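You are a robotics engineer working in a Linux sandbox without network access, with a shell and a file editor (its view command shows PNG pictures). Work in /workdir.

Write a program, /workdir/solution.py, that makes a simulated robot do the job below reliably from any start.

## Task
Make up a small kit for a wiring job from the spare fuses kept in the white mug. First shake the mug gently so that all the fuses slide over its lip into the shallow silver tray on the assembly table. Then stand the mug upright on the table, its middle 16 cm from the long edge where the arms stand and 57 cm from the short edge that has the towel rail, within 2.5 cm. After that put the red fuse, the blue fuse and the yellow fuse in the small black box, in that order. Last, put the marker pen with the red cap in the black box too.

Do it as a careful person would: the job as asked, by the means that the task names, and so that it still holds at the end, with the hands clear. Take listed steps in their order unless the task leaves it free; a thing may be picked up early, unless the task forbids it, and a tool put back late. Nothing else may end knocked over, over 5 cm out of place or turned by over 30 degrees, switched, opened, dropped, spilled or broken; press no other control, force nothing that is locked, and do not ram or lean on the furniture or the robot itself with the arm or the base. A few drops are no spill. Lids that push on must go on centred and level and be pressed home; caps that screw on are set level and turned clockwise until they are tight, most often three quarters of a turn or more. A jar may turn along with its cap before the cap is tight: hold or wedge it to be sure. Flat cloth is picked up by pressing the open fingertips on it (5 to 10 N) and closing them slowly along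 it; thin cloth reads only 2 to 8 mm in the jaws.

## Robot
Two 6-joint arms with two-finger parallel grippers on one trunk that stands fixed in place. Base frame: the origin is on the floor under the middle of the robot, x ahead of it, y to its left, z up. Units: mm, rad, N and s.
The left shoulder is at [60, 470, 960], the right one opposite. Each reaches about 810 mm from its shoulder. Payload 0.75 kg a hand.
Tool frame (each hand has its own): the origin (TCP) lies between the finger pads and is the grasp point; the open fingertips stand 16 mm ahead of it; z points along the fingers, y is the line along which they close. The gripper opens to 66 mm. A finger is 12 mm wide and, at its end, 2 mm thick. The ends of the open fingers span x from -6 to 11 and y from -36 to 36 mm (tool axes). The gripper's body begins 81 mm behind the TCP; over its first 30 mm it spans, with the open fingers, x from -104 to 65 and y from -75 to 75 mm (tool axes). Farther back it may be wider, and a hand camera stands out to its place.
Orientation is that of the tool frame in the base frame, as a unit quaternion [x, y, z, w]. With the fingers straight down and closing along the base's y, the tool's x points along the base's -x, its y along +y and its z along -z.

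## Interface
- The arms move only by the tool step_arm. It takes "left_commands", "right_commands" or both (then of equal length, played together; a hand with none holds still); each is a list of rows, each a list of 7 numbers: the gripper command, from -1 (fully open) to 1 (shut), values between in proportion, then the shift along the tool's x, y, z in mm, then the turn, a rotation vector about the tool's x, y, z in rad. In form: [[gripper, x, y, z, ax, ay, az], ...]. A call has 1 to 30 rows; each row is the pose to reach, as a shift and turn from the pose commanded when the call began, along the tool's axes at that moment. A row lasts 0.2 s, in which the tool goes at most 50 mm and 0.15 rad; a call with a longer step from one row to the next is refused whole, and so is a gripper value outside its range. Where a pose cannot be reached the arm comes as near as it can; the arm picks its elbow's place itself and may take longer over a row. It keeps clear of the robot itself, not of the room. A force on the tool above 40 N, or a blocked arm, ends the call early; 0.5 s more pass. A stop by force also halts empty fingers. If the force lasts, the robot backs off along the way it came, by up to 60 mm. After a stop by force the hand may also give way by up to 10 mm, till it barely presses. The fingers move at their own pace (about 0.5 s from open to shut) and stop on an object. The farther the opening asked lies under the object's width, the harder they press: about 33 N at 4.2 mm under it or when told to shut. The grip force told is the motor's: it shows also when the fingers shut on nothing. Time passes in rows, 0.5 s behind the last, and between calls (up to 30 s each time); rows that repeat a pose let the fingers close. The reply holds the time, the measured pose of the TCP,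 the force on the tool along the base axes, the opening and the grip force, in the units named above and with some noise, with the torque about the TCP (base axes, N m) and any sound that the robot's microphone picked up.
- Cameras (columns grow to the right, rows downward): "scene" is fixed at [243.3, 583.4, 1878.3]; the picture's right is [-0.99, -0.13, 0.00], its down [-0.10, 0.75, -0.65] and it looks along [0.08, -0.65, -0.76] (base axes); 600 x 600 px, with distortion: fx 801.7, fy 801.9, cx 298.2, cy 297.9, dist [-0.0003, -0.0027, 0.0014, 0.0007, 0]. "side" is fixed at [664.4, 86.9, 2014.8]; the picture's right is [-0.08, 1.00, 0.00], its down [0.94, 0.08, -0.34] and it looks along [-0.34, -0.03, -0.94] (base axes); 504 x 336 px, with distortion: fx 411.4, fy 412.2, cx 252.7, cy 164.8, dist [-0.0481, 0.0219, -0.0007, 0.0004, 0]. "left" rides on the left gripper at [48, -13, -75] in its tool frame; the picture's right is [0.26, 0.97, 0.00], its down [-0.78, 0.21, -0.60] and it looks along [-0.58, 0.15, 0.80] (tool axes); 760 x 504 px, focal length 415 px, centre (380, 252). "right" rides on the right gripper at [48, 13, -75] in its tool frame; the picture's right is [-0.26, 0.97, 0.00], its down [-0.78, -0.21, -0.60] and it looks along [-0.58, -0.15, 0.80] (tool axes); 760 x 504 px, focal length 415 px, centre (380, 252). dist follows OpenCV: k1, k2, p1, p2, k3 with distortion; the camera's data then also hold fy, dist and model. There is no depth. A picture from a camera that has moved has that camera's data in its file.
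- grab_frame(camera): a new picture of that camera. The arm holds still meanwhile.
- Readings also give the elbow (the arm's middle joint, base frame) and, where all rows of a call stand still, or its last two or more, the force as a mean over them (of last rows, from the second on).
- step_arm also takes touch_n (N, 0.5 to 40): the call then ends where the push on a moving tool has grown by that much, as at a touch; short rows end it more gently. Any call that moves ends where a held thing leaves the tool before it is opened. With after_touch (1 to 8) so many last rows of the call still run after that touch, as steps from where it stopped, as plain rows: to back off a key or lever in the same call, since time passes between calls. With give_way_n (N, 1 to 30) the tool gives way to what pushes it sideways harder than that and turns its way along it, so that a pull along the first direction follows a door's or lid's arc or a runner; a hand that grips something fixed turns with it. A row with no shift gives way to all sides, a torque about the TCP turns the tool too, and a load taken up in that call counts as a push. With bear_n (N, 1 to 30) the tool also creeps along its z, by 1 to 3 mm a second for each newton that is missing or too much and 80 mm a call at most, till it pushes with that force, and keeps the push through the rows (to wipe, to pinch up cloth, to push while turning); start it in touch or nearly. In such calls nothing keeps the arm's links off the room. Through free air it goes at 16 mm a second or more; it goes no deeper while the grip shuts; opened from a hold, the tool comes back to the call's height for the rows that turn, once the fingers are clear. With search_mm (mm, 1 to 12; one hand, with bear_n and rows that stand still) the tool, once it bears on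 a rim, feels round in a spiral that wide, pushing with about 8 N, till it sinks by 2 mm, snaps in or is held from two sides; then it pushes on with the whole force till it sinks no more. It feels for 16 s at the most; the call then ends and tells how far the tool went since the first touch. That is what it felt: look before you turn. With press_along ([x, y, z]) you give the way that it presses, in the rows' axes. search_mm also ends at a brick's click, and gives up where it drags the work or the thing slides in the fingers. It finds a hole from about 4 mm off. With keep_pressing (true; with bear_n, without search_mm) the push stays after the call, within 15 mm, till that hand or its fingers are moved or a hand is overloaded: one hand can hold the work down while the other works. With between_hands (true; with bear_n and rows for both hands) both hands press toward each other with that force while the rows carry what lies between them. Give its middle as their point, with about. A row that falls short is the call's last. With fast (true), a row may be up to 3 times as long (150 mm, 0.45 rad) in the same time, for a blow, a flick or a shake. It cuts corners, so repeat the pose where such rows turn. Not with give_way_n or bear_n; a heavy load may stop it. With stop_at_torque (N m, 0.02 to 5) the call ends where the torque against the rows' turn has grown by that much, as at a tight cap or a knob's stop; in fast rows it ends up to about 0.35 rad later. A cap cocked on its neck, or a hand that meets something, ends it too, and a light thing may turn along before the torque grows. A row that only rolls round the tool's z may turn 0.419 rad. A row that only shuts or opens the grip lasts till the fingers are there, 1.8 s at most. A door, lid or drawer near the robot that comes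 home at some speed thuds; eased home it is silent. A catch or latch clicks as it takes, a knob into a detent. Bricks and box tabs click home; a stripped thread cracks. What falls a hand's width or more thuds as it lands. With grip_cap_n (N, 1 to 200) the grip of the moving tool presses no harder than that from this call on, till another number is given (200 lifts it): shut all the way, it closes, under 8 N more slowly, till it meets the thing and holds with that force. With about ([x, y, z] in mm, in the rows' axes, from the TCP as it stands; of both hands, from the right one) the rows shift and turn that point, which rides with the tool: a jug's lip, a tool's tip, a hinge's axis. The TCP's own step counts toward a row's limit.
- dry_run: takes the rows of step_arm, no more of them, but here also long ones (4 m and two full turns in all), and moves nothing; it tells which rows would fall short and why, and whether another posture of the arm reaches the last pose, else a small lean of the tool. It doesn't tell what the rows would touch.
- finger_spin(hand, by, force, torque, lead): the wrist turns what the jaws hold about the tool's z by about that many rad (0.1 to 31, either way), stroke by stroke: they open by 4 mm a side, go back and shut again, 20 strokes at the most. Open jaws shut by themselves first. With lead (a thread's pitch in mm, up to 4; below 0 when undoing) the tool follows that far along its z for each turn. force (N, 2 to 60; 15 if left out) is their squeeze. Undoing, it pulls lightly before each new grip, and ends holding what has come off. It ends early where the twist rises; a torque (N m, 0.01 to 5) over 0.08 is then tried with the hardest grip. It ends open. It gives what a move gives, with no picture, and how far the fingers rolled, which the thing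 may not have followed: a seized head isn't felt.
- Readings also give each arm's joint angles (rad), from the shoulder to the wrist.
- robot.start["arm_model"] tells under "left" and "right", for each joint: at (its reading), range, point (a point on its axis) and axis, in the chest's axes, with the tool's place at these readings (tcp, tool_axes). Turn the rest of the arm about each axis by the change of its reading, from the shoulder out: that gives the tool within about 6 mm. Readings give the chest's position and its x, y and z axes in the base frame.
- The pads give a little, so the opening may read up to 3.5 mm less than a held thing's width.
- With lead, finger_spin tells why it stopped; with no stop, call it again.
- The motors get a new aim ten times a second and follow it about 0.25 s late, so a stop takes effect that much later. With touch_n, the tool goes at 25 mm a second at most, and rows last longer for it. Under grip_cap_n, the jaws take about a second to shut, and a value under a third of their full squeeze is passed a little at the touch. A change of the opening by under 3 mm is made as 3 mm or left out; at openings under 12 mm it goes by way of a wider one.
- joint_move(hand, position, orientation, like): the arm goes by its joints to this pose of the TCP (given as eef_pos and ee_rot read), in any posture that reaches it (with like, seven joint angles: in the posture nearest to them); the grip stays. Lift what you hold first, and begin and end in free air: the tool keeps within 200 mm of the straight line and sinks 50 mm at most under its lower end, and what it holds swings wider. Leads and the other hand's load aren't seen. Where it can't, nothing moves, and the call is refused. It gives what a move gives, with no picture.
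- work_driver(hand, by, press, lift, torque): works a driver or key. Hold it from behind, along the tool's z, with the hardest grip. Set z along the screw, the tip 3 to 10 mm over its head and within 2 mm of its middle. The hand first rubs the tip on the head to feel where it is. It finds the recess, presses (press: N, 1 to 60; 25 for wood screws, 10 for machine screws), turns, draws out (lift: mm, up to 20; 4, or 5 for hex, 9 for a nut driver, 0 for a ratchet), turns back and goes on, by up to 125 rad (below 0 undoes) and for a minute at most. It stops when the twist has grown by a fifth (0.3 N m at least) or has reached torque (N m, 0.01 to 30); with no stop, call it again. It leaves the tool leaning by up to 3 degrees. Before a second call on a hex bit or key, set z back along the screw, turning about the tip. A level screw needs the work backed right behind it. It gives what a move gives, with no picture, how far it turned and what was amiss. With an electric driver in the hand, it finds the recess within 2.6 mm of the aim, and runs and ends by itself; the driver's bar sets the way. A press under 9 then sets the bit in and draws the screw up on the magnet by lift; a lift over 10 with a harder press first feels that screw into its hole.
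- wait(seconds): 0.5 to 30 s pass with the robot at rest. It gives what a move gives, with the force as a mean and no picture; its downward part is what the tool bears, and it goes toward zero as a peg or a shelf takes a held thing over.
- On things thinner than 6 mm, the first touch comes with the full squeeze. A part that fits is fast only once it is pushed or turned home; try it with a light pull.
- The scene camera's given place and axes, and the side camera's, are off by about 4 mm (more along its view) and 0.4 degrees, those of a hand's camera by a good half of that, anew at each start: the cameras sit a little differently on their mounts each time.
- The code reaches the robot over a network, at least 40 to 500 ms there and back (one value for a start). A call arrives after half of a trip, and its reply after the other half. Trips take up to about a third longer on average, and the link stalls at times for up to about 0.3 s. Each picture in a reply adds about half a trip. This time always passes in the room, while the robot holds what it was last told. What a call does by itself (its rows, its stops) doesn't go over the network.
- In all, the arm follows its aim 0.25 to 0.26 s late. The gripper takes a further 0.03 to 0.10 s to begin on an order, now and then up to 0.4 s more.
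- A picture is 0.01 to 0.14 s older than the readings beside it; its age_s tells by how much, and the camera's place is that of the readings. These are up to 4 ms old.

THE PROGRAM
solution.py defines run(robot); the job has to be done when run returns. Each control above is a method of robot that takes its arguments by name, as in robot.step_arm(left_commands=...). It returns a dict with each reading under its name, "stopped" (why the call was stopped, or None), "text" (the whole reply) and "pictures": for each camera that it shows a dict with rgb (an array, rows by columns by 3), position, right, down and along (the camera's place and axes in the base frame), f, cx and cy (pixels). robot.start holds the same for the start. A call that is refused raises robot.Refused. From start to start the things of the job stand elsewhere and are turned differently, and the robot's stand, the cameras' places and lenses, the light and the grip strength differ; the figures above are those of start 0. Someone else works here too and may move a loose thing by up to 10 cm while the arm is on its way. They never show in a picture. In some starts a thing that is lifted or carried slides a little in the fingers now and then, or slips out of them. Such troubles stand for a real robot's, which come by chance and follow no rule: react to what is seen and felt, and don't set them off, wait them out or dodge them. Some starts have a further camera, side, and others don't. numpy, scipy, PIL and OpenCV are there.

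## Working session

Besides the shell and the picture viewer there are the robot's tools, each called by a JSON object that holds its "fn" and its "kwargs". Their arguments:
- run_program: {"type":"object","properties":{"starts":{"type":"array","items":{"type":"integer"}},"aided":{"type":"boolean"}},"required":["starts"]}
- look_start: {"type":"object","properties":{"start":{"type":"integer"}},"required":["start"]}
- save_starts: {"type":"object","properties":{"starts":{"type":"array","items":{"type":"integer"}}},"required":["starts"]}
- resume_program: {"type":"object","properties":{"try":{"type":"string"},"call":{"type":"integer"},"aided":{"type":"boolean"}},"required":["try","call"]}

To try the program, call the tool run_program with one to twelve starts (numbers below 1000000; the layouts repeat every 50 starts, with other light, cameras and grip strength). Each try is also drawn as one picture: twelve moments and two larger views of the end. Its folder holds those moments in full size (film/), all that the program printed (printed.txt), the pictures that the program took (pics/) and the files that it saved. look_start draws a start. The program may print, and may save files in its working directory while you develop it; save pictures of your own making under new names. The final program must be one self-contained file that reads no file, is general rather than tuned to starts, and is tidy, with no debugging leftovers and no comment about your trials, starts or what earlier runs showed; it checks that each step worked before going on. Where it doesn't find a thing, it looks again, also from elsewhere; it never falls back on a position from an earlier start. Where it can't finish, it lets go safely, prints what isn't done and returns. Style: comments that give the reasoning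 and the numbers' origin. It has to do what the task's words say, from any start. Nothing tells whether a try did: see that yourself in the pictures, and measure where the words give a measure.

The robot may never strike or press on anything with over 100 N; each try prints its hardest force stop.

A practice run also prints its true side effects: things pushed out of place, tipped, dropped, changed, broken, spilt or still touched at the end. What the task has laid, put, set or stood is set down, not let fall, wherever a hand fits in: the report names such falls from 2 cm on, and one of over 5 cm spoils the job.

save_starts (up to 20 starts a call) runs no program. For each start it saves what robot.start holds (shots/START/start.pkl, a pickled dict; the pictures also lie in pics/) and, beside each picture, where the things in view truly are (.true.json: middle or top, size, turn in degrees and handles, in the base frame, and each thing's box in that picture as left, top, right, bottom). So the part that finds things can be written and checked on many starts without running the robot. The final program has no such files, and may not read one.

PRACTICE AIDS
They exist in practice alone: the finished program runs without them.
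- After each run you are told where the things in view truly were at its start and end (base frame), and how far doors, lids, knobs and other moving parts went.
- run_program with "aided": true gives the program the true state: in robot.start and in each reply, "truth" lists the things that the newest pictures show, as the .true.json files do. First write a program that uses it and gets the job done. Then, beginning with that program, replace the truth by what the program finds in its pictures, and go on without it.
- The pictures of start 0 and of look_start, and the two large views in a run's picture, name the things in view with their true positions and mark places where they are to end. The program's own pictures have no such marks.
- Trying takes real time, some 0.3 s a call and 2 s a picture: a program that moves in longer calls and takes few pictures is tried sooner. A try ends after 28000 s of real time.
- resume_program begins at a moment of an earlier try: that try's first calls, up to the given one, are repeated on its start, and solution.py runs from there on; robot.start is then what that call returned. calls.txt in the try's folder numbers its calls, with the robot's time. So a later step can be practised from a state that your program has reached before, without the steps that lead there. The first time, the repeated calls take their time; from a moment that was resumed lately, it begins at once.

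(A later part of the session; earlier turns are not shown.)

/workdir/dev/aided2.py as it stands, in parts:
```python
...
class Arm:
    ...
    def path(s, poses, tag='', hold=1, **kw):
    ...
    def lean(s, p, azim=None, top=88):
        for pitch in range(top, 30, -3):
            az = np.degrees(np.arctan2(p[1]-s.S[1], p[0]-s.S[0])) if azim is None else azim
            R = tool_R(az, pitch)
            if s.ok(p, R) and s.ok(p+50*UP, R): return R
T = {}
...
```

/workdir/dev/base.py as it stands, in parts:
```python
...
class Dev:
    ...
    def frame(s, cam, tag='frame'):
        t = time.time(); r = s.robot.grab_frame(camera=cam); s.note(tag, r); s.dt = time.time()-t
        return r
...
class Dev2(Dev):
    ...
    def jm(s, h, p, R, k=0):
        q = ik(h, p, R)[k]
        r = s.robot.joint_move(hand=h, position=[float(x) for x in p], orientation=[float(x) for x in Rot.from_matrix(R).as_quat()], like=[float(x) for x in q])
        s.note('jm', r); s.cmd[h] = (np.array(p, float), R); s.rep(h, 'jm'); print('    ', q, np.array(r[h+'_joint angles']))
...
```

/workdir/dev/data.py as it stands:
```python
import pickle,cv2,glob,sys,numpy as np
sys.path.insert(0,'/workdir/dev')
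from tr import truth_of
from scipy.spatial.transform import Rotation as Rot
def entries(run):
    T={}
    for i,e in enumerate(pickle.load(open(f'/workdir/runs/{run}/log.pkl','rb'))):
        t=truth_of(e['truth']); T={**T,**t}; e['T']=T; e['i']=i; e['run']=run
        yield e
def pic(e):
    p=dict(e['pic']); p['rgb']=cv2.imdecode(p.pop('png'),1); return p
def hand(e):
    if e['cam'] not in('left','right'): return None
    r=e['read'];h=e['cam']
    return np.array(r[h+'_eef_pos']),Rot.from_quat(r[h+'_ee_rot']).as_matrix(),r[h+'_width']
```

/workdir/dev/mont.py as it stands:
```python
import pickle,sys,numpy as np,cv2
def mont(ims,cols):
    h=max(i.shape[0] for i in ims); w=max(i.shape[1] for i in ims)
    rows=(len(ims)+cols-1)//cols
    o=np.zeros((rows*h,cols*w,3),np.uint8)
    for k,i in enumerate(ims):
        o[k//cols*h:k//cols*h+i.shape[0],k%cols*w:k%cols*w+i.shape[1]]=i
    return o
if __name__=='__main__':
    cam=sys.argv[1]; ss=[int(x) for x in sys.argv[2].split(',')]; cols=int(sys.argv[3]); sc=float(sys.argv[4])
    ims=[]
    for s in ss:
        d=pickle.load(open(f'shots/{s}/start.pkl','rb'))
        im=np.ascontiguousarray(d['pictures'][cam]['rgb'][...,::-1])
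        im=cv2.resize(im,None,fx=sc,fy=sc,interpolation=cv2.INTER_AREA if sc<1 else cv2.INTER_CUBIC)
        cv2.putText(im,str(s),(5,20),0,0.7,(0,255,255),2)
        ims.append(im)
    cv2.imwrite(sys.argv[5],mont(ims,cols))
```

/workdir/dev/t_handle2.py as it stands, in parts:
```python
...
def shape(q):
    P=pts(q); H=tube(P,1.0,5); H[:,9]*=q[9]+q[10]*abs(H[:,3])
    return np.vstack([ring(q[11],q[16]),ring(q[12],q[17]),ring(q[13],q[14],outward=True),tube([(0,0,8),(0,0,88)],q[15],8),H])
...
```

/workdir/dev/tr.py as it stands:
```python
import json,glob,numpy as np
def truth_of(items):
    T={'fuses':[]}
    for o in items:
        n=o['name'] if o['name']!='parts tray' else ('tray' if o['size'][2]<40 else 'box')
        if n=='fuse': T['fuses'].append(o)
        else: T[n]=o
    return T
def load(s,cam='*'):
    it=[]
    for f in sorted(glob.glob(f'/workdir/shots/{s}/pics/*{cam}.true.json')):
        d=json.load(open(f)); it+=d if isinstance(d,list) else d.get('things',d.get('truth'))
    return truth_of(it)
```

```bash
cd /workdir && cat > src/00_head.py <<'EOF'
"""Makes up a fuse kit: pours the fuses from the mug into the tray, stands the mug at its place,
and puts the red, the blue and the yellow fuse and then the marker pen into the black box.

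Things are found by matching their outlines in the pictures: roughly with the fixed cameras, and
exactly with the camera of the hand that is about to touch them. A hand's readings are some
millimetres and degrees off, but its camera is off with it, so every last approach is steered by
that camera. Poses and paths are chosen against a simple model of the hand and of the things.

Units are mm, rad and N, in the base frame. A pose is a pair of a place and a matrix whose columns
are the axes. The sizes of the things and of the fingers were measured in calibrated pictures.
"""
from collections import namedtuple

import cv2
import numpy as np
from scipy.spatial.transform import Rotation
EOF
cat > src/10_geometry.py <<'EOF'

# ---------------------------------------------------------------------------------- geometry

UP = np.array([0.0, 0.0, 1.0])
DEGREE = np.pi / 180
RANDOM = np.random.default_rng(0)

TABLE = 920.0                                 # height of the table's top
TRAY_SIZE = np.array([160.0, 110.0, 30.0])
BOX_SIZE = np.array([130.0, 120.0, 55.0])
WALL, FLOOR = 3.5, 4.0                        # thickness, in both the tray and the box
MUG_RADIUS, MUG_HEIGHT = 39.0, 95.0
PEN_SIZE = np.array([135.0, 18.0, 18.0])
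FUSE_BODY = np.array([29.0, 20.0, 8.0])       # the two blades stand out along its +y
BLADE = 12.0
# Centre line of the mug's handle, which defines the mug's +x.
HANDLE = np.array([(r, 0, z) for r, z in (
    (40, 79.5), (48, 80.3), (56, 78), (63.3, 73.3), (68.7, 66.6), (71.7, 58.5), (72, 50),
    (69.6, 42), (65.6, 35.2), (61, 29), (55.5, 23.2), (48.6, 18), (40, 14.5))])


def rot(vector):
    """Rotation matrices of rotation vectors."""
    return Rotation.from_rotvec(vector).as_matrix()


def rotvec(matrix):
    return Rotation.from_matrix(matrix).as_rotvec()


def flat(angle):
    """The level unit vector with this heading."""
    return np.array([np.cos(angle), np.sin(angle), 0.0])


def heading_of(vector):
    return np.arctan2(vector[..., 1], vector[..., 0])


def length(vector):
    return np.linalg.norm(vector, axis=-1)


def ramp(value, low, high):
    """0 at `low`, 1 at `high`, and constant beyond."""
    return np.clip((value - low) / (high - low), 0, 1)


def wrap(angle, period=2 * np.pi):
    return (angle + period / 2) % period - period / 2


def grid(*axes):
    """All combinations of the values, one to a row."""
    return np.stack(np.meshgrid(*axes, indexing="ij"), -1).reshape(-1, len(axes)).astype(float)


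def turned(axes, vectors):
    """Each vector turned by its own matrix."""
    return (axes @ np.asarray(vectors, float)[..., None])[..., 0]


def tool_axes(heading, pitch):
    """A tool that points along `heading`, `pitch` under the horizon, and closes level."""
    return rot(np.multiply.outer(heading, UP)) @ rot(np.multiply.outer(np.pi / 2 + pitch, [0, 1, 0]))


def finger_corners(opening, depths=(0, 42, 58, 72)):
    """Corners of the wedge-shaped fingers at these depths from the tip: [finger, depth, corner, xyz]."""
    sections = []
    for depth in depths:
        back, front = -2.5 - 0.19 * depth, np.interp(depth, (0, 42, 58, 72), (8.9, 17.7, 31, 33))
        inner, outer = 0.04 * depth, 1.2 + 0.37 * min(depth, 64)
        sections.append([[x, opening / 2 + y, 16 - depth]
                         for x, y in ((back, inner), (front, inner), (front, outer), (back, outer))])
    return np.array([sections, sections]) * [[[[1, -1, 1]]], [[[1, 1, 1]]]]
EOF
cat > src/20_vision.py <<'EOF'


# ------------------------------------------------------------------------- matching outlines

EDGE, DARK, WHITE, RED, NOT_RED = range(5)    # what a mark on a shape asks of its pixel
BINS = 12                                     # edge directions are told apart in steps of 15 degrees
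NEUTRAL = 0.4                                 # a hidden mark counts as much as one on clutter

# A shape found in a view: its foot point and heading, the view's tilt error (a rotation vector),
# how well the marks in view fit (0 to 1), the share in view, and both of these as one number.
Fit = namedtuple("Fit", "place heading tilt quality seen score", defaults=(0 * UP, 0, 0, 0))


def line(points, spacing=8.0, radius=0.0, facing=(0, 0, 0), kind=EDGE, weight=1.0):
    """Marks along a polyline, as rows of point, tangent, facing, radius, kind and weight."""
    points = np.array(points, float)
    steps = length(np.diff(points, axis=0))
    ends = np.r_[0, np.cumsum(steps)]
    count = max(1, round(ends[-1] / spacing))
    marks = []
    for along in (np.arange(count) + 0.5) * ends[-1] / count:
        i = np.searchsorted(ends, along) - 1
        tangent = (points[i + 1] - points[i]) / steps[i]
        marks.append([*(points[i] + tangent * (along - ends[i])), *tangent, *facing, radius, kind, weight])
    return np.array(marks)


def tube(points, radius, spacing=8.0, **more):
    """Both outlines of a round bar."""
    return np.vstack([line(points, spacing, side * radius, **more) for side in (-1, 1)])


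def ring(radius, height, count=24, outward=False, **more):
    """A level circle; one that faces outward shows on its near side only."""
    marks = line([radius * flat(a) + height * UP for a in np.linspace(0, 2 * np.pi, 5 * count + 1)],
                 2 * np.pi * radius / count, **more)
    marks[:, 6:8] = outward * marks[:, :2]
    return marks


def open_box(size):
    """Rim, foot and floor edges of a tray; the lower ones show from one side only."""
    marks = []
    for quarter in range(4):
        out, along = flat(quarter * np.pi / 2), flat((quarter + 1) * np.pi / 2)
        half = (abs(along) @ size / 2 - WALL) * along
        for inset, height, facing, weight in ((0, size[2], 0, 1), (WALL, size[2], 0, 1),
                                              (0, 0, 1, 0.5), (WALL, FLOOR, -1, 0.5)):
            middle = (abs(out) @ size / 2 - inset) * out + height * UP
            marks.append(line([middle - half, middle + half], 14, facing=facing * out, weight=weight))
    return np.vstack(marks)


SHAPES = {
    "tray": open_box(TRAY_SIZE),
    "box": np.vstack([open_box(BOX_SIZE), ring(45, 50, 12, kind=DARK, weight=2)]),
    "mug": np.vstack([ring(39.5, 95), ring(35.3, 94.5, weight=0.5), ring(38, 2, outward=True),
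                      tube([(0, 0, 5), (0, 0, 85)], MUG_RADIUS, 10), tube(HANDLE, 5, 6),
                      line(HANDLE, kind=WHITE), ring(37, 94, 12, kind=WHITE, weight=2)]),
    # The red cap lies toward the pen's +x; its other end has a short red plug.
    "pen": np.vstack([tube([(22, 0, 9), (66, 0, 9)], 9), tube([(-60, 0, 9), (20, 0, 9)], 8.3, weight=0.5),
                      line([(67, -6, 9), (67, 6, 9)], 4), line([(-67, -5, 9), (-67, 5, 9)], 4),
                      line([(26, 0, 9), (64, 0, 9)], kind=RED, weight=3),
                      tube([(26, 0, 9), (64, 0, 9)], 17, 20, kind=NOT_RED),
                      line([(-64, 0, 9), (-62, 0, 9)], kind=RED, weight=2),
                      line([(-54, 0, 9), (14, 0, 9)], 12, kind=WHITE, weight=1.5)]),
}


class View:
    """A picture with its camera, prepared for matching shapes against it."""

    def __init__(self, picture, hand=None):
        """`hand` is the TCP, the axes and the opening of the hand that carries the camera."""
        self.rgb = np.ascontiguousarray(picture["rgb"])
        self.eye = np.array(picture["position"], float)
        self.axes = np.array([picture["right"], picture["down"], picture["along"]], float)
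        self.focal = np.array([picture["f"], picture.get("fy", picture["f"])], np.float32)
        self.middle = np.array([picture["cx"], picture["cy"]], np.float32)
        if "dist" in picture:
            lens = np.vstack([np.c_[np.diag(self.focal), self.middle], UP])
            self.rgb = cv2.undistort(self.rgb, lens, np.array(picture["dist"], float))
        self.open = np.zeros(self.rgb.shape[:2], np.uint8)
        self.open[2:-2, 2:-2] = 1
        self.on_hand, self.pivot = bool(hand), hand[0] if hand else self.eye
        for finger in finger_corners(hand[2]) if hand else ():
            for i in range(3):
                self.cover(self.pivot + finger[i:i + 2].reshape(-1, 3) @ hand[1].T)
        # In logarithms, contrasts and colours don't depend on the brightness; 12 keeps grain down.
        self.logs = np.log(cv2.GaussianBlur(self.rgb.astype(np.float32), (0, 0), 0.8) + 12)
        self.gaps = self.edge_gaps()
        light = np.exp(self.logs.mean(axis=2)) - 12
        red = ramp(self.logs[..., 0] - self.logs[..., 1:].max(axis=2), 0.3, 0.7)
        white = ramp(light, 100, 160) * ramp(np.ptp(self.logs, axis=2), 0.45, 0.25)
        self.colours = np.array([0 * red, ramp(light, 95, 55), white, red, 1 - red], np.float32)

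    def pixels(self, points):
        seen = (points - self.eye) @ self.axes.T
        return seen[..., :2] / np.maximum(seen[..., 2:], 1) * self.focal + self.middle

    def cover(self, points, margin=5):
        """Marks the outline of these points as hidden."""
        hull = cv2.convexHull(np.clip(self.pixels(points), -8000, 8000).astype(np.int32))
        cv2.fillConvexPoly(self.open, hull, 0)
        cv2.polylines(self.open, [hull], True, 0, 2 * margin)

    def edge_gaps(self):
        """For each direction, every pixel's distance to the nearest edge that runs that way."""
        slopes = [cv2.Sobel(self.logs, cv2.CV_32F, *order) for order in ((1, 0), (0, 1))]
        strength = np.hypot(*slopes)
        best = strength.argmax(axis=2)[..., None]
        dx, dy = ((1000 * np.take_along_axis(slope, best, 2)[..., 0]).astype(np.int16) for slope in slopes)
        level = 1000 * max(0.12, 2.5 * np.median(strength.max(axis=2)))    # well over the grain
        edges = (cv2.Canny(dx, dy, 0.6 * level, level, L2gradient=True) > 0) & (self.open > 0)
        direction = np.arctan2(dx, -dy) * BINS / np.pi
        others = (~edges | (abs(wrap(direction - k, BINS)) > 1) for k in range(BINS))
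        return np.array([cv2.distanceTransform(other.astype(np.uint8), cv2.DIST_L2, 3) for other in others])

    def match(self, marks, places, axes, slack):
        """For each pose, how well the marks fit to within `slack` mm, and the share of them in view."""
        marks = marks.astype(np.float32)
        axes = (self.axes @ axes).astype(np.float32)
        at, tangent, facing = (np.moveaxis(axes @ marks[:, i:i + 3].T, 1, 0) for i in (0, 3, 6))
        at = at + ((places - self.eye) @ self.axes.T).T[..., None].astype(np.float32)
        seen = (facing * at).sum(axis=0) <= 0
        radius, kind, weight = marks[:, 9], marks[:, 10].astype(int), marks[:, 11] / marks[:, 11].sum()
        if radius.any():    # move such marks from the bar's axis to where the line of sight grazes it
            side = np.cross(tangent, at, axis=0)
            square = (side * side).sum(axis=0) + 1
            at = (at + np.cross(tangent, side, axis=0) * radius ** 2 / square
                  + side * radius * np.sqrt(np.maximum(1 - radius ** 2 / square, 0.1) / square))
        depth = np.maximum(at[2], 1)
        x, y = at[0] / depth, at[1] / depth
        rows, columns = self.open.shape
        u = np.clip(x * self.focal[0] + self.middle[0], 0, columns - 1).astype(int)
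        v = np.clip(y * self.focal[1] + self.middle[1], 0, rows - 1).astype(int)
        seen &= (self.open[v, u] > 0) & (depth > 1)
        direction = np.arctan2(tangent[1] - y * tangent[2], tangent[0] - x * tangent[2])
        gap = self.gaps[np.rint(direction * BINS / np.pi).astype(int) % BINS, v, u]
        fit = np.where(kind == EDGE, 1 / (1 + (gap / (0.7 + slack * self.focal[0] / depth)) ** 2),
                       self.colours[kind, v, u])
        return np.where(seen, fit, NEUTRAL) @ weight, seen @ weight


def climb(score, start, spread, slacks, count=400):
    """Cross-entropy search for the best score near `start`; `spread` holds the first steps as rows."""
    best = start
    for slack in slacks:
        tries = np.vstack([best, start + RANDOM.normal(size=(count, len(spread))) @ spread])
        elite = tries[np.argsort(-score(tries, slack))[:count // 6]]
        best, spread = elite[0], (elite - start) / np.sqrt(len(elite))
        start = elite.mean(axis=0)
    return best


def refine(view, marks, guess, shift=12.0, turn=8 * DEGREE, lift=5.0, tilt=3.5 * DEGREE):
    """Fits an upright shape near `guess`, which may be off by about the amounts given.

    A hand's camera is truly tilted about the TCP, which makes things seem to lean. That tilt is
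    fitted along, and the place returned is where the TCP must read to be at the thing.
    """
    free = float(view.on_hand)
    start = np.r_[view.pivot + rot(guess.tilt) @ (guess.place - view.pivot), guess.heading, guess.tilt[:2]]
    spread = np.diag([min(shift, 5), min(shift, 5), free, min(turn, 0.08), *[free * min(tilt, 0.08) * 0.7] * 2])
    spread = np.vstack([spread, np.r_[free * 0.03 * (guess.place - view.eye), 0, 0, 0]])

    def unpack(tries):
        tilts = tries[:, 4:] @ np.eye(2, 3)
        places = view.pivot + turned(rot(-tilts), tries[:, :3] - view.pivot)
        return places, tilts, rot(tilts) @ rot(tries[:, 3:4] * UP)

    def score(tries, slack):
        places, tilts, axes = unpack(tries)
        doubt = (length((places - guess.place) / [shift, shift, lift]) ** 2
                 + ((tries[:, 3] - guess.heading) / turn) ** 2 + (length(tilts - guess.tilt) / tilt) ** 2)
        return view.match(marks, tries[:, :3], axes, slack)[0] - 0.006 * doubt

    best = climb(score, start, spread, np.geomspace(4, 0.6, 20 if free else 8))[None]
    places, tilts, axes = unpack(best)
    (fit,), (seen,) = view.match(marks, best[:, :3], axes, 1.0)
    quality = NEUTRAL + (fit - NEUTRAL) / max(seen, 0.1)
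    return Fit(places[0], best[0, 3], tilts[0], quality, seen, score(best, 1.0)[0])


def search(view, marks, places, headings, keep=5):
    """Tries a shape at all places on the table and all headings, and refines the best few."""
    tries = np.array([[x, y, TABLE, heading] for x, y in places for heading in headings])
    for step, slack, share in ((5, 7.0, 0.08), (1, 5.0, 0.3)):
        scores = np.concatenate([view.match(marks[::step], part[:, :3], rot(part[:, 3:] * UP), slack)[0]
                                 for part in np.array_split(tries, len(tries) // 2000 + 1)])
        tries = tries[np.argsort(-scores)[:max(100, int(share * len(tries)))]]
    fits = []
    while len(tries) and len(fits) < keep:
        fits.append(refine(view, marks, Fit(tries[0, :3], tries[0, 3]), 30, 20 * DEGREE))
        tries = tries[(length(tries[:, :2] - tries[0, :2]) > 14) | (abs(wrap(tries[:, 3] - tries[0, 3])) > 0.3)]
    return max(fits, key=lambda fit: fit.score)


def mount_error(picture, tcp, axes, opening):
    """How far the fingers show from where they should (tool axes), and the score of that fit."""
    marks = []
    for tip, root in finger_corners(opening)[:, :2]:
        marks += [line([tip[0], tip[1]], 2), line([tip[0], root[0]], 4), line([tip[2], root[2]], 4)]
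    view, marks = View(picture), np.vstack(marks)

    def score(shifts, slack):
        fit = view.match(marks, tcp + shifts @ axes.T, np.tile(axes, (len(shifts), 1, 1)), slack)[0]
        return fit - 0.001 * length(shifts) ** 2

    shift = climb(score, np.zeros(3), 2.5 * np.eye(3), np.geomspace(2, 0.2, 10))
    return shift, score(shift[None], 0.3)[0]
EOF
cat > dev/lib.py <<'EOF'
import glob,sys,pickle,time,cv2,numpy as np
sys.path.insert(0,'/workdir/dev')
from data import *
from tr import load
from mont import mont
np.set_printoptions(precision=1,suppress=True,linewidth=200)
for _f in sorted(glob.glob('/workdir/src/*.py')): exec(compile(open(_f).read(),_f,'exec'))
def true_fit(T,n):
    o=T['marker pen' if n=='pen' else n]; a=np.radians(o['yaw']); c=np.array(o['centre'],float)
    if n=='mug': c-=19*flat(a)
    return Fit(np.array([c[0],c[1],920.]),a)
def true_corner(T):
    top=T['assembly table']['top']; return np.array([top[0]-412,top[1]+923,920.])
def canvas(view,sc=1):
    im=np.ascontiguousarray(view.rgb[...,::-1]).copy()
    cs,_=cv2.findContours(view.open,cv2.RETR_LIST,cv2.CHAIN_APPROX_SIMPLE); cv2.drawContours(im,cs,-1,(255,0,255),1)
    return im if sc==1 else cv2.resize(im,None,fx=sc,fy=sc,interpolation=cv2.INTER_CUBIC)
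def draw(view,marks,fit,im=None,col=(0,255,0),sc=1):
    if im is None: im=canvas(view,sc)
    R=rot(fit.tilt)@rot(fit.heading*UP); o=view.pivot+rot(fit.tilt)@(fit.place-view.pivot)
    for m in marks:
        P=o+R@m[:3];t=R@m[3:6];c=P-view.eye
        if (R@m[6:9])@c>0: continue
        s=np.cross(t,c);d=np.linalg.norm(s);s/=d;r=m[9]
        P=P+np.cross(t,s)*r*r/d+s*r*np.sqrt(max(0,1-r*r/d/d))
        if (P-view.eye)@view.axes[2]<5: continue
        a,b=(np.clip(view.pixels(np.array([P-1.5*t,P+1.5*t]))*sc-0.5,-3000,3000)*16).astype(int)
        if m[10]==0: cv2.line(im,tuple(a),tuple(b),col,1,cv2.LINE_AA,4)
        else: cv2.circle(im,tuple((a+b)//2),24,(255,128,0),-1,cv2.LINE_AA,4)
    return im
_M={}
def view_of(e,at=None):
    p=pic(e); h=hand(e)
    if h:
        key=(e['run'],e['cam'])
        if key not in _M:
            st=[x for x in entries(e['run']) if x['cam']==e['cam'] and hand(x)[2]>60][:3]
            _M[key]=max((mount_error(pic(x),*hand(x)) for x in st),key=lambda x:x[1])[0]
        p['position']=p['position']-h[1]@_M[key]
        if at is not None:
            Q=at[1]@h[1].T; p['position']=at[0]+Q@(p['position']-h[0])
            for k in('right','down','along'): p[k]=Q@p[k]
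            h=(*at,h[2])
    return View(p,h)
def fs(f,t=None):
    return (f'err {f.place-t.place} yaw {np.degrees(wrap(f.heading-t.heading)):5.1f}' if t else f'at {f.place} {np.degrees(f.heading):.0f}')+f' tilt {np.degrees(f.tilt[:2])} q {f.quality:.2f} seen {f.seen:.2f} s {f.score:.2f}'
EOF
cat > dev/t_mug.py <<'EOF'
from lib import *
ims=[]
for run in sys.argv[1:]:
    f=None; M=SHAPES['mug']
    for e in entries(run):
        if e['cam']!='left' or not e['tag'].startswith(('mug','tilted')): continue
        t=true_fit(e['T'],'mug'); h=hand(e)
        if e['tag']=='mug_far':
            v=view_of(e); f=search(v,M,t.place[:2]+grid(np.arange(-30,31,6),np.arange(-30,31,6)),np.arange(0,6.28,0.2))
            print('   mountdev',h[1].T@(e['pic']['position']-h[0]))
        elif e['tag'] in('mug_mid','mug_near','mug_at','mug_gripped'):
            v=view_of(e); f=refine(v,M,f,4,4*DEGREE,4,2.5*DEGREE); at=h[:2]; f0=f
        elif e['tag'] in('mug_lifted','tilted','mug_over'):
            v=view_of(e,at); f=refine(v,M,f0._replace(tilt=f0.tilt+np.cross(UP,-flat(f0.heading))*15*DEGREE),4,6*DEGREE,4,10*DEGREE)
            Q=h[1]@at[1].T; R=Q@rot(f.tilt-f0.tilt); c=h[0]+R@(f.place+19*flat(f.heading)+47.5*UP-at[0])
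            print(run[4:],e['tag'],'centre err',c-e['T']['mug']['centre'],'tilt %.1f true %.1f'%(np.degrees(np.arccos(R[2,2])),e['T']['mug']['tilt']),fs(f,f0)); ims.append(draw(v,M,f)); continue
        else: continue
        print(run[4:],e['tag'],fs(f,t)); ims.append(draw(v,M,f))
cv2.imwrite('../v/a.png',cv2.resize(mont(ims[:9],3),None,fx=.7,fy=.7,interpolation=cv2.INTER_AREA))
EOF
cd dev && export OMP_NUM_THREADS=1 OPENBLAS_NUM_THREADS=1 && python t_mug.py 011_start{2,4,6,0,1,5,17,34}
```

```text
   mountdev [ 47.5 -12.1 -75.5]
start2 mug_far err [ 0.5  3.7 -3. ] yaw   3.1 tilt [1.  0.6] q 0.85 seen 0.82 s 0.77
start2 mug_mid err [-7.7 -4.8 -3.7] yaw   2.1 tilt [-0.9  0.9] q 0.86 seen 0.54 s 0.59
start2 mug_near err [-7.5 -5.2 -2.2] yaw   0.5 tilt [-1.3 -0.3] q 0.80 seen 0.41 s 0.56
start2 mug_at err [-8.3 -3.6  0.9] yaw  -2.7 tilt [-0.4 -0.4] q 0.55 seen 0.39 s 0.45
start2 mug_gripped err [-10.3  -1.5   1. ] yaw  -5.5 tilt [ 0.3 -1.1] q 0.65 seen 0.21 s 0.45
start2 mug_lifted centre err [-7.6  0.6 -0.3] tilt 10.6 true 11.0 err [ 3.2  0.9 -1.4] yaw   1.3 tilt [-3.   6.3] q 0.71 seen 0.19 s 0.45
start2 tilted centre err [-7.   1.3  2.8] tilt 91.4 true 87.0 err [2.2 0.8 0.3] yaw   1.3 tilt [ 1.3 12. ] q 0.73 seen 0.19 s 0.46
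start2 mug_over centre err [-8.3 -0.7  1. ] tilt 1.1 true 4.0 err [ 3.   1.5 -0.2] yaw   1.8 tilt [0.7 5.9] q 0.75 seen 0.18 s 0.45
   mountdev [ 47.9 -12.7 -75.4]
start4 mug_far err [-3.8  3.3 -2. ] yaw   1.5 tilt [ 0.1 -0. ] q 0.85 seen 0.86 s 0.79
start4 mug_mid err [-4.7 -0.8 -0.3] yaw   3.7 tilt [-1.2 -0.9] q 0.79 seen 0.53 s 0.60
start4 mug_near err [-3.6 -1.5  1.8] yaw   3.8 tilt [-1.8 -0.7] q 0.82 seen 0.36 s 0.55
start4 mug_at err [-2.1 -0.5  4.4] yaw   5.2 tilt [-1.8  0.9] q 0.67 seen 0.34 s 0.48
start4 mug_gripped err [-3.   0.9  5. ] yaw   6.5 tilt [-1.7  1.2] q 0.66 seen 0.24 s 0.46
start4 mug_lifted centre err [-3.1  0.9  1.1] tilt 14.7 true 11.0 err [ 1.1  0.5 -0.8] yaw  -1.9 tilt [-6.  12.5] q 0.57 seen 0.16 s 0.43
start4 tilted centre err [-0.3  2.2  2.3] tilt 89.5 true 86.0 err [ 1.4  0.3 -0.5] yaw  -0.2 tilt [-0.9 12.6] q 0.81 seen 0.20 s 0.48
start4 mug_over centre err [3.2 4.1 0.2] tilt 18.8 true 20.0 err [ 3.9  1.6 -1.7] yaw  -0.2 tilt [1.8 9.9] q 0.88 seen 0.18 s 0.47
   mountdev [ 47.6 -13.  -75.4]
start6 mug_far err [-5.8  3.4 -1.6] yaw  -1.9 tilt [0.3 0.9] q 0.88 seen 0.90 s 0.83
start6 mug_mid err [-7.2 -0.9 -0.1] yaw  -1.7 tilt [-0.7  1.4] q 0.56 seen 0.46 s 0.47
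start6 mug_near err [-2.4 -6.7  6.8] yaw   0.7 tilt [-1.6 -1. ] q 0.82 seen 0.44 s 0.54
start6 mug_at err [-3.4 -5.7  5.8] yaw  -2.0 tilt [-0.9 -1.6] q 0.59 seen 0.42 s 0.48
start6 mug_gripped err [-0.5 -5.5  8.1] yaw  -1.6 tilt [-1.3 -1.5] q 0.67 seen 0.29 s 0.47
start6 mug_lifted centre err [-3.1 -2.4 11.1] tilt 18.3 true 24.0 err [ 0.3  1.8 -4.8] yaw   3.4 tilt [ 5.  13.3] q 0.74 seen 0.18 s 0.45
start6 tilted centre err [10.1  5.6  9.1] tilt 80.9 true 89.0 err [-1.1  1.6 -0.9] yaw   0.6 tilt [ 0.  12.6] q 0.75 seen 0.16 s 0.45
start6 mug_over centre err [-5.5 -1.1 13.3] tilt 5.9 true 7.0 err [ 0.1  1.2 -1.9] yaw  -3.4 tilt [-3.8 14.3] q 0.79 seen 0.16 s 0.46
   mountdev [ 47.7 -12.7 -75.7]
start0 mug_far err [ 0.4  3.6 -2.4] yaw   4.8 tilt [1.1 0.3] q 0.88 seen 0.86 s 0.82
start0 mug_mid err [-5.  -1.9 -2.7] yaw   5.6 tilt [-0.2  1.4] q 0.80 seen 0.53 s 0.58
start0 mug_near err [-4.9 -2.1 -1.8] yaw   6.6 tilt [-0.5  0.7] q 0.88 seen 0.34 s 0.56
start0 mug_at err [-5.   0.6  1.3] yaw   3.5 tilt [-1.4  1.6] q 0.63 seen 0.33 s 0.47
start0 mug_gripped err [-5.1  0.6 -0.1] yaw   4.1 tilt [-1.3  1.1] q 0.69 seen 0.18 s 0.45
start0 mug_lifted centre err [ -8.8   1.8 -12.2] tilt 18.8 true 8.0 err [ 1.9  0.7 -1.1] yaw   1.3 tilt [ 2.5 15.3] q 0.65 seen 0.17 s 0.44
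   mountdev [ 47.3 -12.8 -75.1]
start1 mug_far err [-5.6  2.  -6.2] yaw  -2.3 tilt [ 2.6 -1.3] q 0.87 seen 0.90 s 0.80
start1 mug_mid err [-14.2   2.7  -4.5] yaw  -3.1 tilt [ 0.6 -2.8] q 0.52 seen 0.53 s 0.43
start1 mug_near err [-13.5   3.   -4. ] yaw  -6.0 tilt [ 0.6 -2.6] q 0.63 seen 0.41 s 0.49
start1 mug_at err [-16.    3.8  -4.9] yaw  -6.7 tilt [ 2.1 -3.9] q 0.62 seen 0.39 s 0.48
start1 mug_gripped err [-17.1   4.   -3.4] yaw  -7.9 tilt [ 2.2 -4.2] q 0.60 seen 0.18 s 0.43
start1 mug_lifted centre err [-15.9  10.4  -5. ] tilt 10.2 true 9.0 err [2.1 2.1 0.5] yaw   2.8 tilt [1.3 2.6] q 0.67 seen 0.17 s 0.44
   mountdev [ 47.  -12.7 -74.9]
start5 mug_far err [-3.9  0.  -0.1] yaw   2.1 tilt [-1.1 -0.7] q 0.89 seen 0.89 s 0.83
start5 mug_mid err [-1.2 -0.5  1.3] yaw   4.7 tilt [-1.1 -2.4] q 0.83 seen 0.46 s 0.59
start5 mug_near err [-0.4 -0.5  2.8] yaw   5.7 tilt [-1.1 -1.9] q 0.84 seen 0.35 s 0.55
start5 mug_at err [-2.3  1.9  6.5] yaw   3.5 tilt [-1.5 -0.8] q 0.57 seen 0.33 s 0.45
start5 mug_gripped err [-1.2  3.   5.2] yaw   4.9 tilt [-1.2 -0.9] q 0.67 seen 0.20 s 0.45
start5 mug_lifted centre err [ 0.8 -1.3  0.4] tilt 14.6 true 13.0 err [3.9 0.2 0.8] yaw   0.6 tilt [-2.5  9.6] q 0.76 seen 0.17 s 0.45
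   mountdev [ 47.2 -11.8 -75.2]
start17 mug_far err [-1.3  1.7 -0.2] yaw   3.7 tilt [-2.4 -0.3] q 0.86 seen 0.86 s 0.79
start17 mug_mid err [4.8 5.1 4. ] yaw   3.4 tilt [-2.8  0.1] q 0.89 seen 0.44 s 0.59
start17 mug_near err [3.7 5.3 5.7] yaw   3.6 tilt [-1.8 -0.5] q 0.82 seen 0.34 s 0.54
start17 mug_at err [1.3 9.3 7.1] yaw   0.3 tilt [-2.  -0.7] q 0.62 seen 0.32 s 0.47
start17 mug_gripped err [1.6 8.5 8.5] yaw  -1.4 tilt [-1.9  0.7] q 0.63 seen 0.26 s 0.44
start17 mug_lifted centre err [-0.  11.3  5.3] tilt 18.7 true 12.0 err [0.3 0.8 0.5] yaw  -0.4 tilt [ 1.4 14.8] q 0.61 seen 0.20 s 0.44
   mountdev [ 47.7 -11.7 -75.2]
start34 mug_far err [ 5.   5.2 -3.9] yaw   5.8 tilt [1.7 1.3] q 0.88 seen 0.81 s 0.78
start34 mug_mid err [-4.8 -1.5 -7.3] yaw   6.4 tilt [-0.7  3.5] q 0.82 seen 0.51 s 0.55
start34 mug_near err [-4.9 -1.7 -5.3] yaw   5.6 tilt [-1.4  3.7] q 0.87 seen 0.35 s 0.56
start34 mug_at err [-5.6 -0.5 -1.5] yaw   3.4 tilt [-0.9  3.3] q 0.66 seen 0.33 s 0.48
start34 mug_gripped err [-6.3 -2.  -3.3] yaw   5.4 tilt [-0.2  1.6] q 0.70 seen 0.19 s 0.45
start34 mug_lifted centre err [-5.7 -2.6 -4.9] tilt 5.6 true 6.0 err [ 0.4  0.5 -0.3] yaw  -0.5 tilt [-0.6  3.3] q 0.74 seen 0.18 s 0.45
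```

View /workdir/v/a.png

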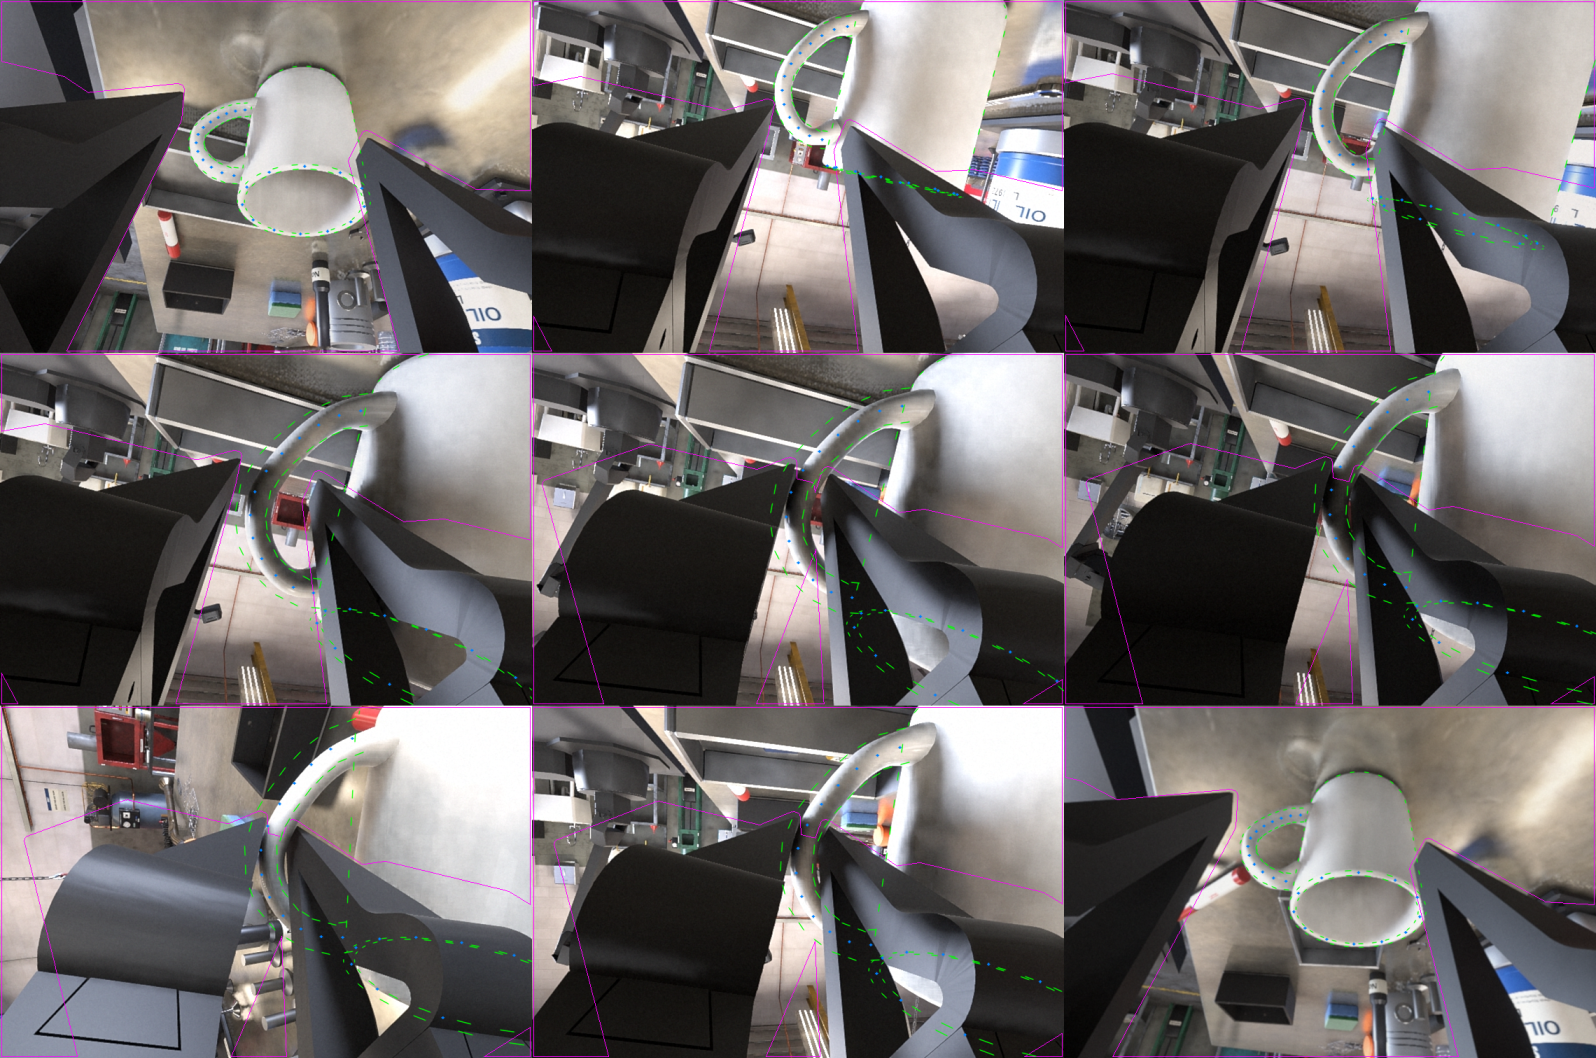

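```bash
cd /workdir && python - <<'EOF'
import re
s=open('src/20_vision.py').read()
a=s.index('def refine('); b=s.index('def search(')
s=s[:a]+'''def refine(view, marks, guess, shift=10.0, turn=6 * DEGREE, lift=5.0, tilt=2.5 * DEGREE, climbs=4):
    """Fits an upright shape near `guess`, which may be off by about the amounts given.

    A hand's camera is truly tilted about the TCP, which makes things seem to lean. That tilt is
    fitted along, and the place returned is where the TCP must read to be at the thing.
    """
    free = float(view.on_hand)
    start = np.r_[view.pivot + rot(guess.tilt) @ (guess.place - view.pivot), guess.heading, guess.tilt[:2]]
    scales = np.array([shift, shift, free * lift, turn, free * tilt, free * tilt])
    spread = np.vstack([np.diag(np.minimum(scales, [3, 3, 2, 0.06, 0.04, 0.04])),
                        np.r_[free * 0.025 * (guess.place - view.eye), 0, 0, 0]])

    def unpack(tries):
        tilts = tries[:, 4:] @ np.eye(2, 3)
        places = view.pivot + turned(rot(-tilts), tries[:, :3] - view.pivot)
        return places, tilts, rot(tilts) @ rot(tries[:, 3:4] * UP)

    def score(tries, slack):
        places, tilts, axes = unpack(tries)
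        doubt = (length((places - guess.place) / [shift, shift, lift]) ** 2
                 + ((tries[:, 3] - guess.heading) / turn) ** 2 + (length(tilts - guess.tilt) / tilt) ** 2)
        return view.match(marks, tries[:, :3], axes, slack)[0] - 0.006 * doubt

    tries = start + RANDOM.normal(size=(500 * climbs, 6)) * scales * (climbs > 1)
    slacks = np.geomspace(3, 0.5, 16 if free else 8)
    tops = np.array([climb(score, one, spread, slacks) for one in tries[np.argsort(-score(tries, 3))[:climbs]]])
    best = tops[[score(tops, 1.0).argmax()]]
    places, tilts, axes = unpack(best)
    (fit,), (seen,) = view.match(marks, best[:, :3], axes, 1.0)
    quality = NEUTRAL + (fit - NEUTRAL) / max(seen, 0.1)
    return Fit(places[0], best[0, 3], tilts[0], quality, seen, score(best, 1.0)[0])


'''+s[b:]
s=s.replace("30, 20 * DEGREE))","30, 20 * DEGREE, climbs=1))").replace("tube(HANDLE, 5, 6)","tube(HANDLE, 4.5, 6)").replace("MUG_RADIUS, 10)","MUG_RADIUS, 7)")
open('src/20_vision.py','w').write(s)
s=open('dev/t_mug.py').read()
s=s.replace("f=refine(v,M,f,4,4*DEGREE,4,2.5*DEGREE); at=h[:2]; f0=f","f=refine(v,M,f,*((8,5*DEGREE,5,2.5*DEGREE) if e['tag']=='mug_mid' else (3,2*DEGREE,3,1*DEGREE))); at=h[:2]; f0=f").replace("print('   mountdev',h[1].T@(e['pic']['position']-h[0]))","").replace("6*DEGREE,4,10*DEGREE","4*DEGREE,4,12*DEGREE")
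open('dev/t_mug.py','w').write(s)
EOF
cd dev && export OMP_NUM_THREADS=1 OPENBLAS_NUM_THREADS=1 && time python t_mug.py 011_start{2,4,6,0,1,5,17,34} | grep -v gripped
```

```text
start2 mug_far err [-0.2  3.4 -3.6] yaw   5.0 tilt [1.  0.1] q 0.83 seen 0.82 s 0.74
start2 mug_mid err [-7.9 -5.  -2.9] yaw   1.0 tilt [-0.3  0.8] q 0.83 seen 0.56 s 0.62
start2 mug_near err [-6.9 -5.8 -0.9] yaw   0.9 tilt [-0.6  0.5] q 0.82 seen 0.41 s 0.57
start2 mug_at err [-5.9 -5.7  1.3] yaw  -2.0 tilt [-0.7  1.2] q 0.66 seen 0.34 s 0.48
start2 mug_lifted centre err [-5.  -2.5 -0.2] tilt 10.4 true 11.0 err [ 2.5 -0.2 -1.5] yaw  -2.5 tilt [-0.5  8.7] q 0.74 seen 0.20 s 0.46
start2 tilted centre err [-3.1  2.9 -3.1] tilt 85.3 true 87.0 err [ 3.5  1.9 -1.9] yaw  -0.3 tilt [-0.6  8.5] q 0.91 seen 0.20 s 0.49
start2 mug_over centre err [-5.7 -4.9  1.3] tilt 5.3 true 4.0 err [ 2.  -0.8 -1.9] yaw  -2.0 tilt [4.1 6.6] q 0.80 seen 0.19 s 0.47
start4 mug_far err [-3.7  3.3 -2.2] yaw   2.0 tilt [ 0.1 -0.1] q 0.83 seen 0.86 s 0.77
start4 mug_mid err [-5.2 -0.6 -1.3] yaw   5.7 tilt [-1.5 -1.7] q 0.80 seen 0.54 s 0.60
start4 mug_near err [-4.1 -1.6  1.1] yaw   6.0 tilt [-1.9 -1.6] q 0.78 seen 0.38 s 0.54
start4 mug_at err [-3.1 -0.   3. ] yaw   5.0 tilt [-2. -1.] q 0.62 seen 0.34 s 0.47
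start4 mug_lifted centre err [-2.1  1.1 -0.6] tilt 15.9 true 11.0 err [ 2.7 -0.1  0.4] yaw   0.4 tilt [-4.9 12.4] q 0.67 seen 0.17 s 0.44
start4 tilted centre err [0.3 5.4 2.3] tilt 89.0 true 86.0 err [2.2 1.  1. ] yaw   0.7 tilt [2.8 8.8] q 0.88 seen 0.20 s 0.49
start4 mug_over centre err [2.  3.2 0.9] tilt 18.4 true 20.0 err [ 2.4  0.8 -0.9] yaw  -0.2 tilt [1.2 7.5] q 0.85 seen 0.19 s 0.48
start6 mug_far err [-5.9  3.3 -1.6] yaw  -1.7 tilt [0.3 0.9] q 0.88 seen 0.90 s 0.83
start6 mug_mid err [-5.9 -4.5  2.4] yaw   1.8 tilt [-3.1 -2.7] q 0.83 seen 0.58 s 0.61
start6 mug_near err [-2.4 -5.9  5.4] yaw   1.8 tilt [-3.6 -1.7] q 0.85 seen 0.45 s 0.58
start6 mug_at err [-0.  -5.2  7.4] yaw  -2.6 tilt [-3.4 -1.5] q 0.64 seen 0.36 s 0.48
start6 mug_lifted centre err [-0.8 -4.1  6.9] tilt 22.0 true 24.0 err [ 1.   0.2 -0.6] yaw  -0.2 tilt [ 0.6 18.1] q 0.76 seen 0.17 s 0.46
start6 tilted centre err [2.9 2.9 3. ] tilt 85.5 true 89.0 err [ 1.   1.7 -1.8] yaw  -1.4 tilt [-0.7 17.2] q 0.93 seen 0.18 s 0.49
start6 mug_over centre err [-2.5 -3.2  9.4] tilt 6.0 true 7.0 err [-0.8  0.3 -3.1] yaw  -2.1 tilt [-3.2 13.5] q 0.77 seen 0.16 s 0.46
start0 mug_far err [ 0.2  4.2 -2.7] yaw   5.8 tilt [0.9 0.2] q 0.85 seen 0.86 s 0.79
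start0 mug_mid err [-5.6 -2.  -1.9] yaw   5.9 tilt [0.4 1.1] q 0.80 seen 0.55 s 0.61
start0 mug_near err [-4.8 -2.6 -1.1] yaw   5.4 tilt [0.3 1. ] q 0.86 seen 0.35 s 0.56
start0 mug_at err [-3.7 -2.4 -0.9] yaw   3.0 tilt [0.3 1.2] q 0.65 seen 0.33 s 0.48
start0 mug_lifted centre err [-3.8 -2.4 -2.5] tilt 8.5 true 8.0 err [ 3.1 -0.7 -0.2] yaw  -0.6 tilt [-1.9  5.6] q 0.73 seen 0.18 s 0.45
start1 mug_far err [-5.5  1.5 -6.4] yaw  -0.8 tilt [ 2.7 -1.3] q 0.85 seen 0.90 s 0.78
start1 mug_mid err [-12.8 -10.3  -4.4] yaw   1.3 tilt [ 0. -4.] q 0.79 seen 0.61 s 0.60
start1 mug_near err [ -9.6 -11.1  -4.1] yaw   1.1 tilt [-0.3 -4.1] q 0.81 seen 0.51 s 0.60
start1 mug_at err [ -9.7 -10.5  -2.2] yaw   0.5 tilt [-0.4 -4.8] q 0.52 seen 0.44 s 0.45
start1 mug_lifted centre err [-6.7 -6.4 -5.3] tilt 10.3 true 9.0 err [ 1.8 -0.6  1.1] yaw  -3.7 tilt [0.4 1.7] q 0.75 seen 0.18 s 0.45
start5 mug_far err [-4.  -0.2 -1.3] yaw   2.7 tilt [-1.5 -0.9] q 0.87 seen 0.90 s 0.82
start5 mug_mid err [-1.2 -0.2  1. ] yaw   3.7 tilt [-1.2 -2.3] q 0.82 seen 0.46 s 0.59
start5 mug_near err [-0.5 -0.2  2.6] yaw   3.8 tilt [-1.6 -2.1] q 0.83 seen 0.34 s 0.54
start5 mug_at err [-1.1  0.6  3.3] yaw   1.1 tilt [-1.6 -1.8] q 0.64 seen 0.34 s 0.48
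start5 mug_lifted centre err [ 1.7 -2.7 -0.5] tilt 11.1 true 13.0 err [ 0.5 -1.8  1.3] yaw  -1.2 tilt [-4.9  4.9] q 0.73 seen 0.19 s 0.46
start17 mug_far err [-1.4  1.  -0.1] yaw   4.7 tilt [-2.1 -0.5] q 0.85 seen 0.85 s 0.77
start17 mug_mid err [4.9 5.  4.4] yaw   3.3 tilt [-2.9  0.1] q 0.88 seen 0.44 s 0.60
start17 mug_near err [3.9 5.5 5.7] yaw   2.4 tilt [-2.8 -0.3] q 0.85 seen 0.33 s 0.55
start17 mug_at err [2.  9.3 7.7] yaw  -0.5 tilt [-2.7 -0. ] q 0.66 seen 0.31 s 0.47
start17 mug_lifted centre err [3.6 6.2 6.7] tilt 11.6 true 12.0 err [ 1.4 -1.3  0.2] yaw  -0.3 tilt [-4.9  8.1] q 0.68 seen 0.21 s 0.45
start34 mug_far err [ 4.7  4.7 -4.2] yaw   5.2 tilt [1.7 1.2] q 0.87 seen 0.80 s 0.76
start34 mug_mid err [-5.  -3.  -6.7] yaw   3.4 tilt [-0.1  2.9] q 0.83 seen 0.53 s 0.60
start34 mug_near err [-5.  -3.2 -4.3] yaw   2.2 tilt [-0.2  2.9] q 0.90 seen 0.36 s 0.57
start34 mug_at err [-5.3 -1.9 -2. ] yaw  -0.7 tilt [-0.1  2.9] q 0.70 seen 0.32 s 0.49
start34 mug_lifted centre err [-4.9  1.4 -3.5] tilt 8.0 true 6.0 err [1.7 0.7 0.2] yaw  -1.2 tilt [-1.6  7. ] q 0.72 seen 0.19 s 0.46
real	0m46.865s
user	0m46.525s
sys	0m0.508s
```

```bash
cd /workdir/dev && cat > t_corner.py <<'EOF'
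from lib import *
ims=[]
M=np.vstack([line([(0,-3,0),(0,-200,0)],5),line([(3,0,0),(200,0,0)],5)])
for run in sys.argv[1:]:
    for e in entries(run):
        if not e['tag'].startswith('corner'): continue
        t=Fit(true_corner(e['T']),0.); v=view_of(e); t0=time.time()
        if e['tag']=='corner_far':
            f=search(v,M,t.place[:2]+grid(np.arange(-40,41,5),np.arange(-200,201,5)),np.radians([-4,-2,0,2,4]))
        else: f=refine(v,M,f,8,4*DEGREE,4)
        print(run[4:],e['tag'],fs(f,t),t.place,'%.1f'%(time.time()-t0)); ims.append(draw(v,M,f))
cv2.imwrite('../v/a.png',cv2.resize(mont(ims[:6],3),None,fx=.7,fy=.7,interpolation=cv2.INTER_AREA))
EOF
export OMP_NUM_THREADS=1 OPENBLAS_NUM_THREADS=1 && python t_corner.py 011_start{2,4,6,0,1,5,17,34}; python mont.py 2>/dev/null; cd .. ; python dev/mont.py scene 1,3,5,7,9,11,13,15,17,19,21,23,25,27,29,31,33,35 6 0.43 v/b.png; cat shots/0/pics/*scene.true.json | head -c 600
```

```text
start2 corner_far err [-7.2 18.5 -4.6] yaw   0.5 tilt [-2.   0.4] q 0.98 seen 0.90 s 0.91 [270. 700. 920.] 0.2
start2 corner_near err [-0.3  4.1 -9.7] yaw  -0.9 tilt [-4.2  1.4] q 0.98 seen 0.33 s 0.55 [270. 700. 920.] 0.1
start4 corner_far err [ 3.   2.3 -2.5] yaw  -1.1 tilt [-1.   0.5] q 0.95 seen 0.88 s 0.89 [270. 700. 920.] 0.2
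start4 corner_near err [ 1. -2. -4.] yaw  -1.3 tilt [-1.7  1.3] q 0.99 seen 0.33 s 0.59 [270. 700. 920.] 0.1
start6 corner_far err [ 1.8 -9.1 -0.5] yaw  -3.5 tilt [-0.5  0.9] q 0.97 seen 0.85 s 0.88 [270. 700. 920.] 0.2
start6 corner_near err [ 1.3 -8.  -0.8] yaw  -3.4 tilt [-0.4  1.3] q 1.00 seen 0.28 s 0.57 [270. 700. 920.] 0.1
start0 corner_far err [-2.9 -1.2 -0.1] yaw   1.2 tilt [0.1 0.4] q 1.00 seen 0.77 s 0.86 [320. 650. 920.] 0.2
start0 corner_near err [-1.5 -2.7 -0.8] yaw   0.4 tilt [0.1 1. ] q 1.00 seen 0.35 s 0.61 [320. 650. 920.] 0.1
start1 corner_far err [-10.4  -1.4   0.3] yaw  -5.0 tilt [ 0. -0.] q 1.00 seen 0.59 s 0.75 [270. 600. 920.] 0.2
start1 corner_near err [-3.2 -5.1 -1. ] yaw  -6.1 tilt [-0.3  0.5] q 0.98 seen 0.28 s 0.56 [270. 600. 920.] 0.1
start5 corner_far err [-0.6 -1.6  0.7] yaw  -1.7 tilt [-0.5 -1.3] q 0.96 seen 0.90 s 0.90 [320. 700. 920.] 0.2
start5 corner_near err [ 0.3  0.5 -1.9] yaw  -1.0 tilt [-0.9  0.2] q 0.96 seen 0.37 s 0.60 [320. 700. 920.] 0.1
start17 corner_far err [ -3.7 -15.4  -0.4] yaw  -0.1 tilt [ 0.8 -1.5] q 0.96 seen 0.90 s 0.90 [371. 700. 920.] 0.2
start17 corner_near err [-0.8 -5.3  0.6] yaw   0.4 tilt [ 1.9 -1.7] q 0.99 seen 0.36 s 0.60 [371. 700. 920.] 0.1
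start34 corner_far err [-10.3  12.5  -1. ] yaw   3.2 tilt [-0.7  1.4] q 1.00 seen 0.82 s 0.89 [420. 750. 920.] 0.2
start34 corner_near err [-5.5 -3.1 -1.2] yaw  11.7 tilt [-2.2 -0.7] q 0.68 seen 0.54 s 0.49 [420. 750. 920.] 0.1
{"time_s": 0.0, "things": [{"name": "mug", "centre": [462.0, 80.0, 967.0], "size": [116.0, 78.0, 95.0], "yaw": 180.0, "tilt": 0, "foot_top_z": [920.0, 1015.0], "handles": [[409.0, 80.0, 975.0]], "box": [133, 399, 227, 489]}, {"name": "parts tray", "centre": [520.0, -98.0, 935.0], "size": [160.0, 110.0, 30.0], "yaw": -94.0, "tilt": 0, "foot_top_z": [920.0, 950.0], "box": [120, 296, 226, 405]}, {"name": "assembly table", "top": [732.0, -273.0, 920.0], "size": [1785.0, 765.0], "yaw": -90.0}, {"name": "fuse", "centre": [482.0, 68.0, 931.0], "size": [29.0, 32.0, 8.0], "yaw": -90.0, "tilt": 0, "foot
```

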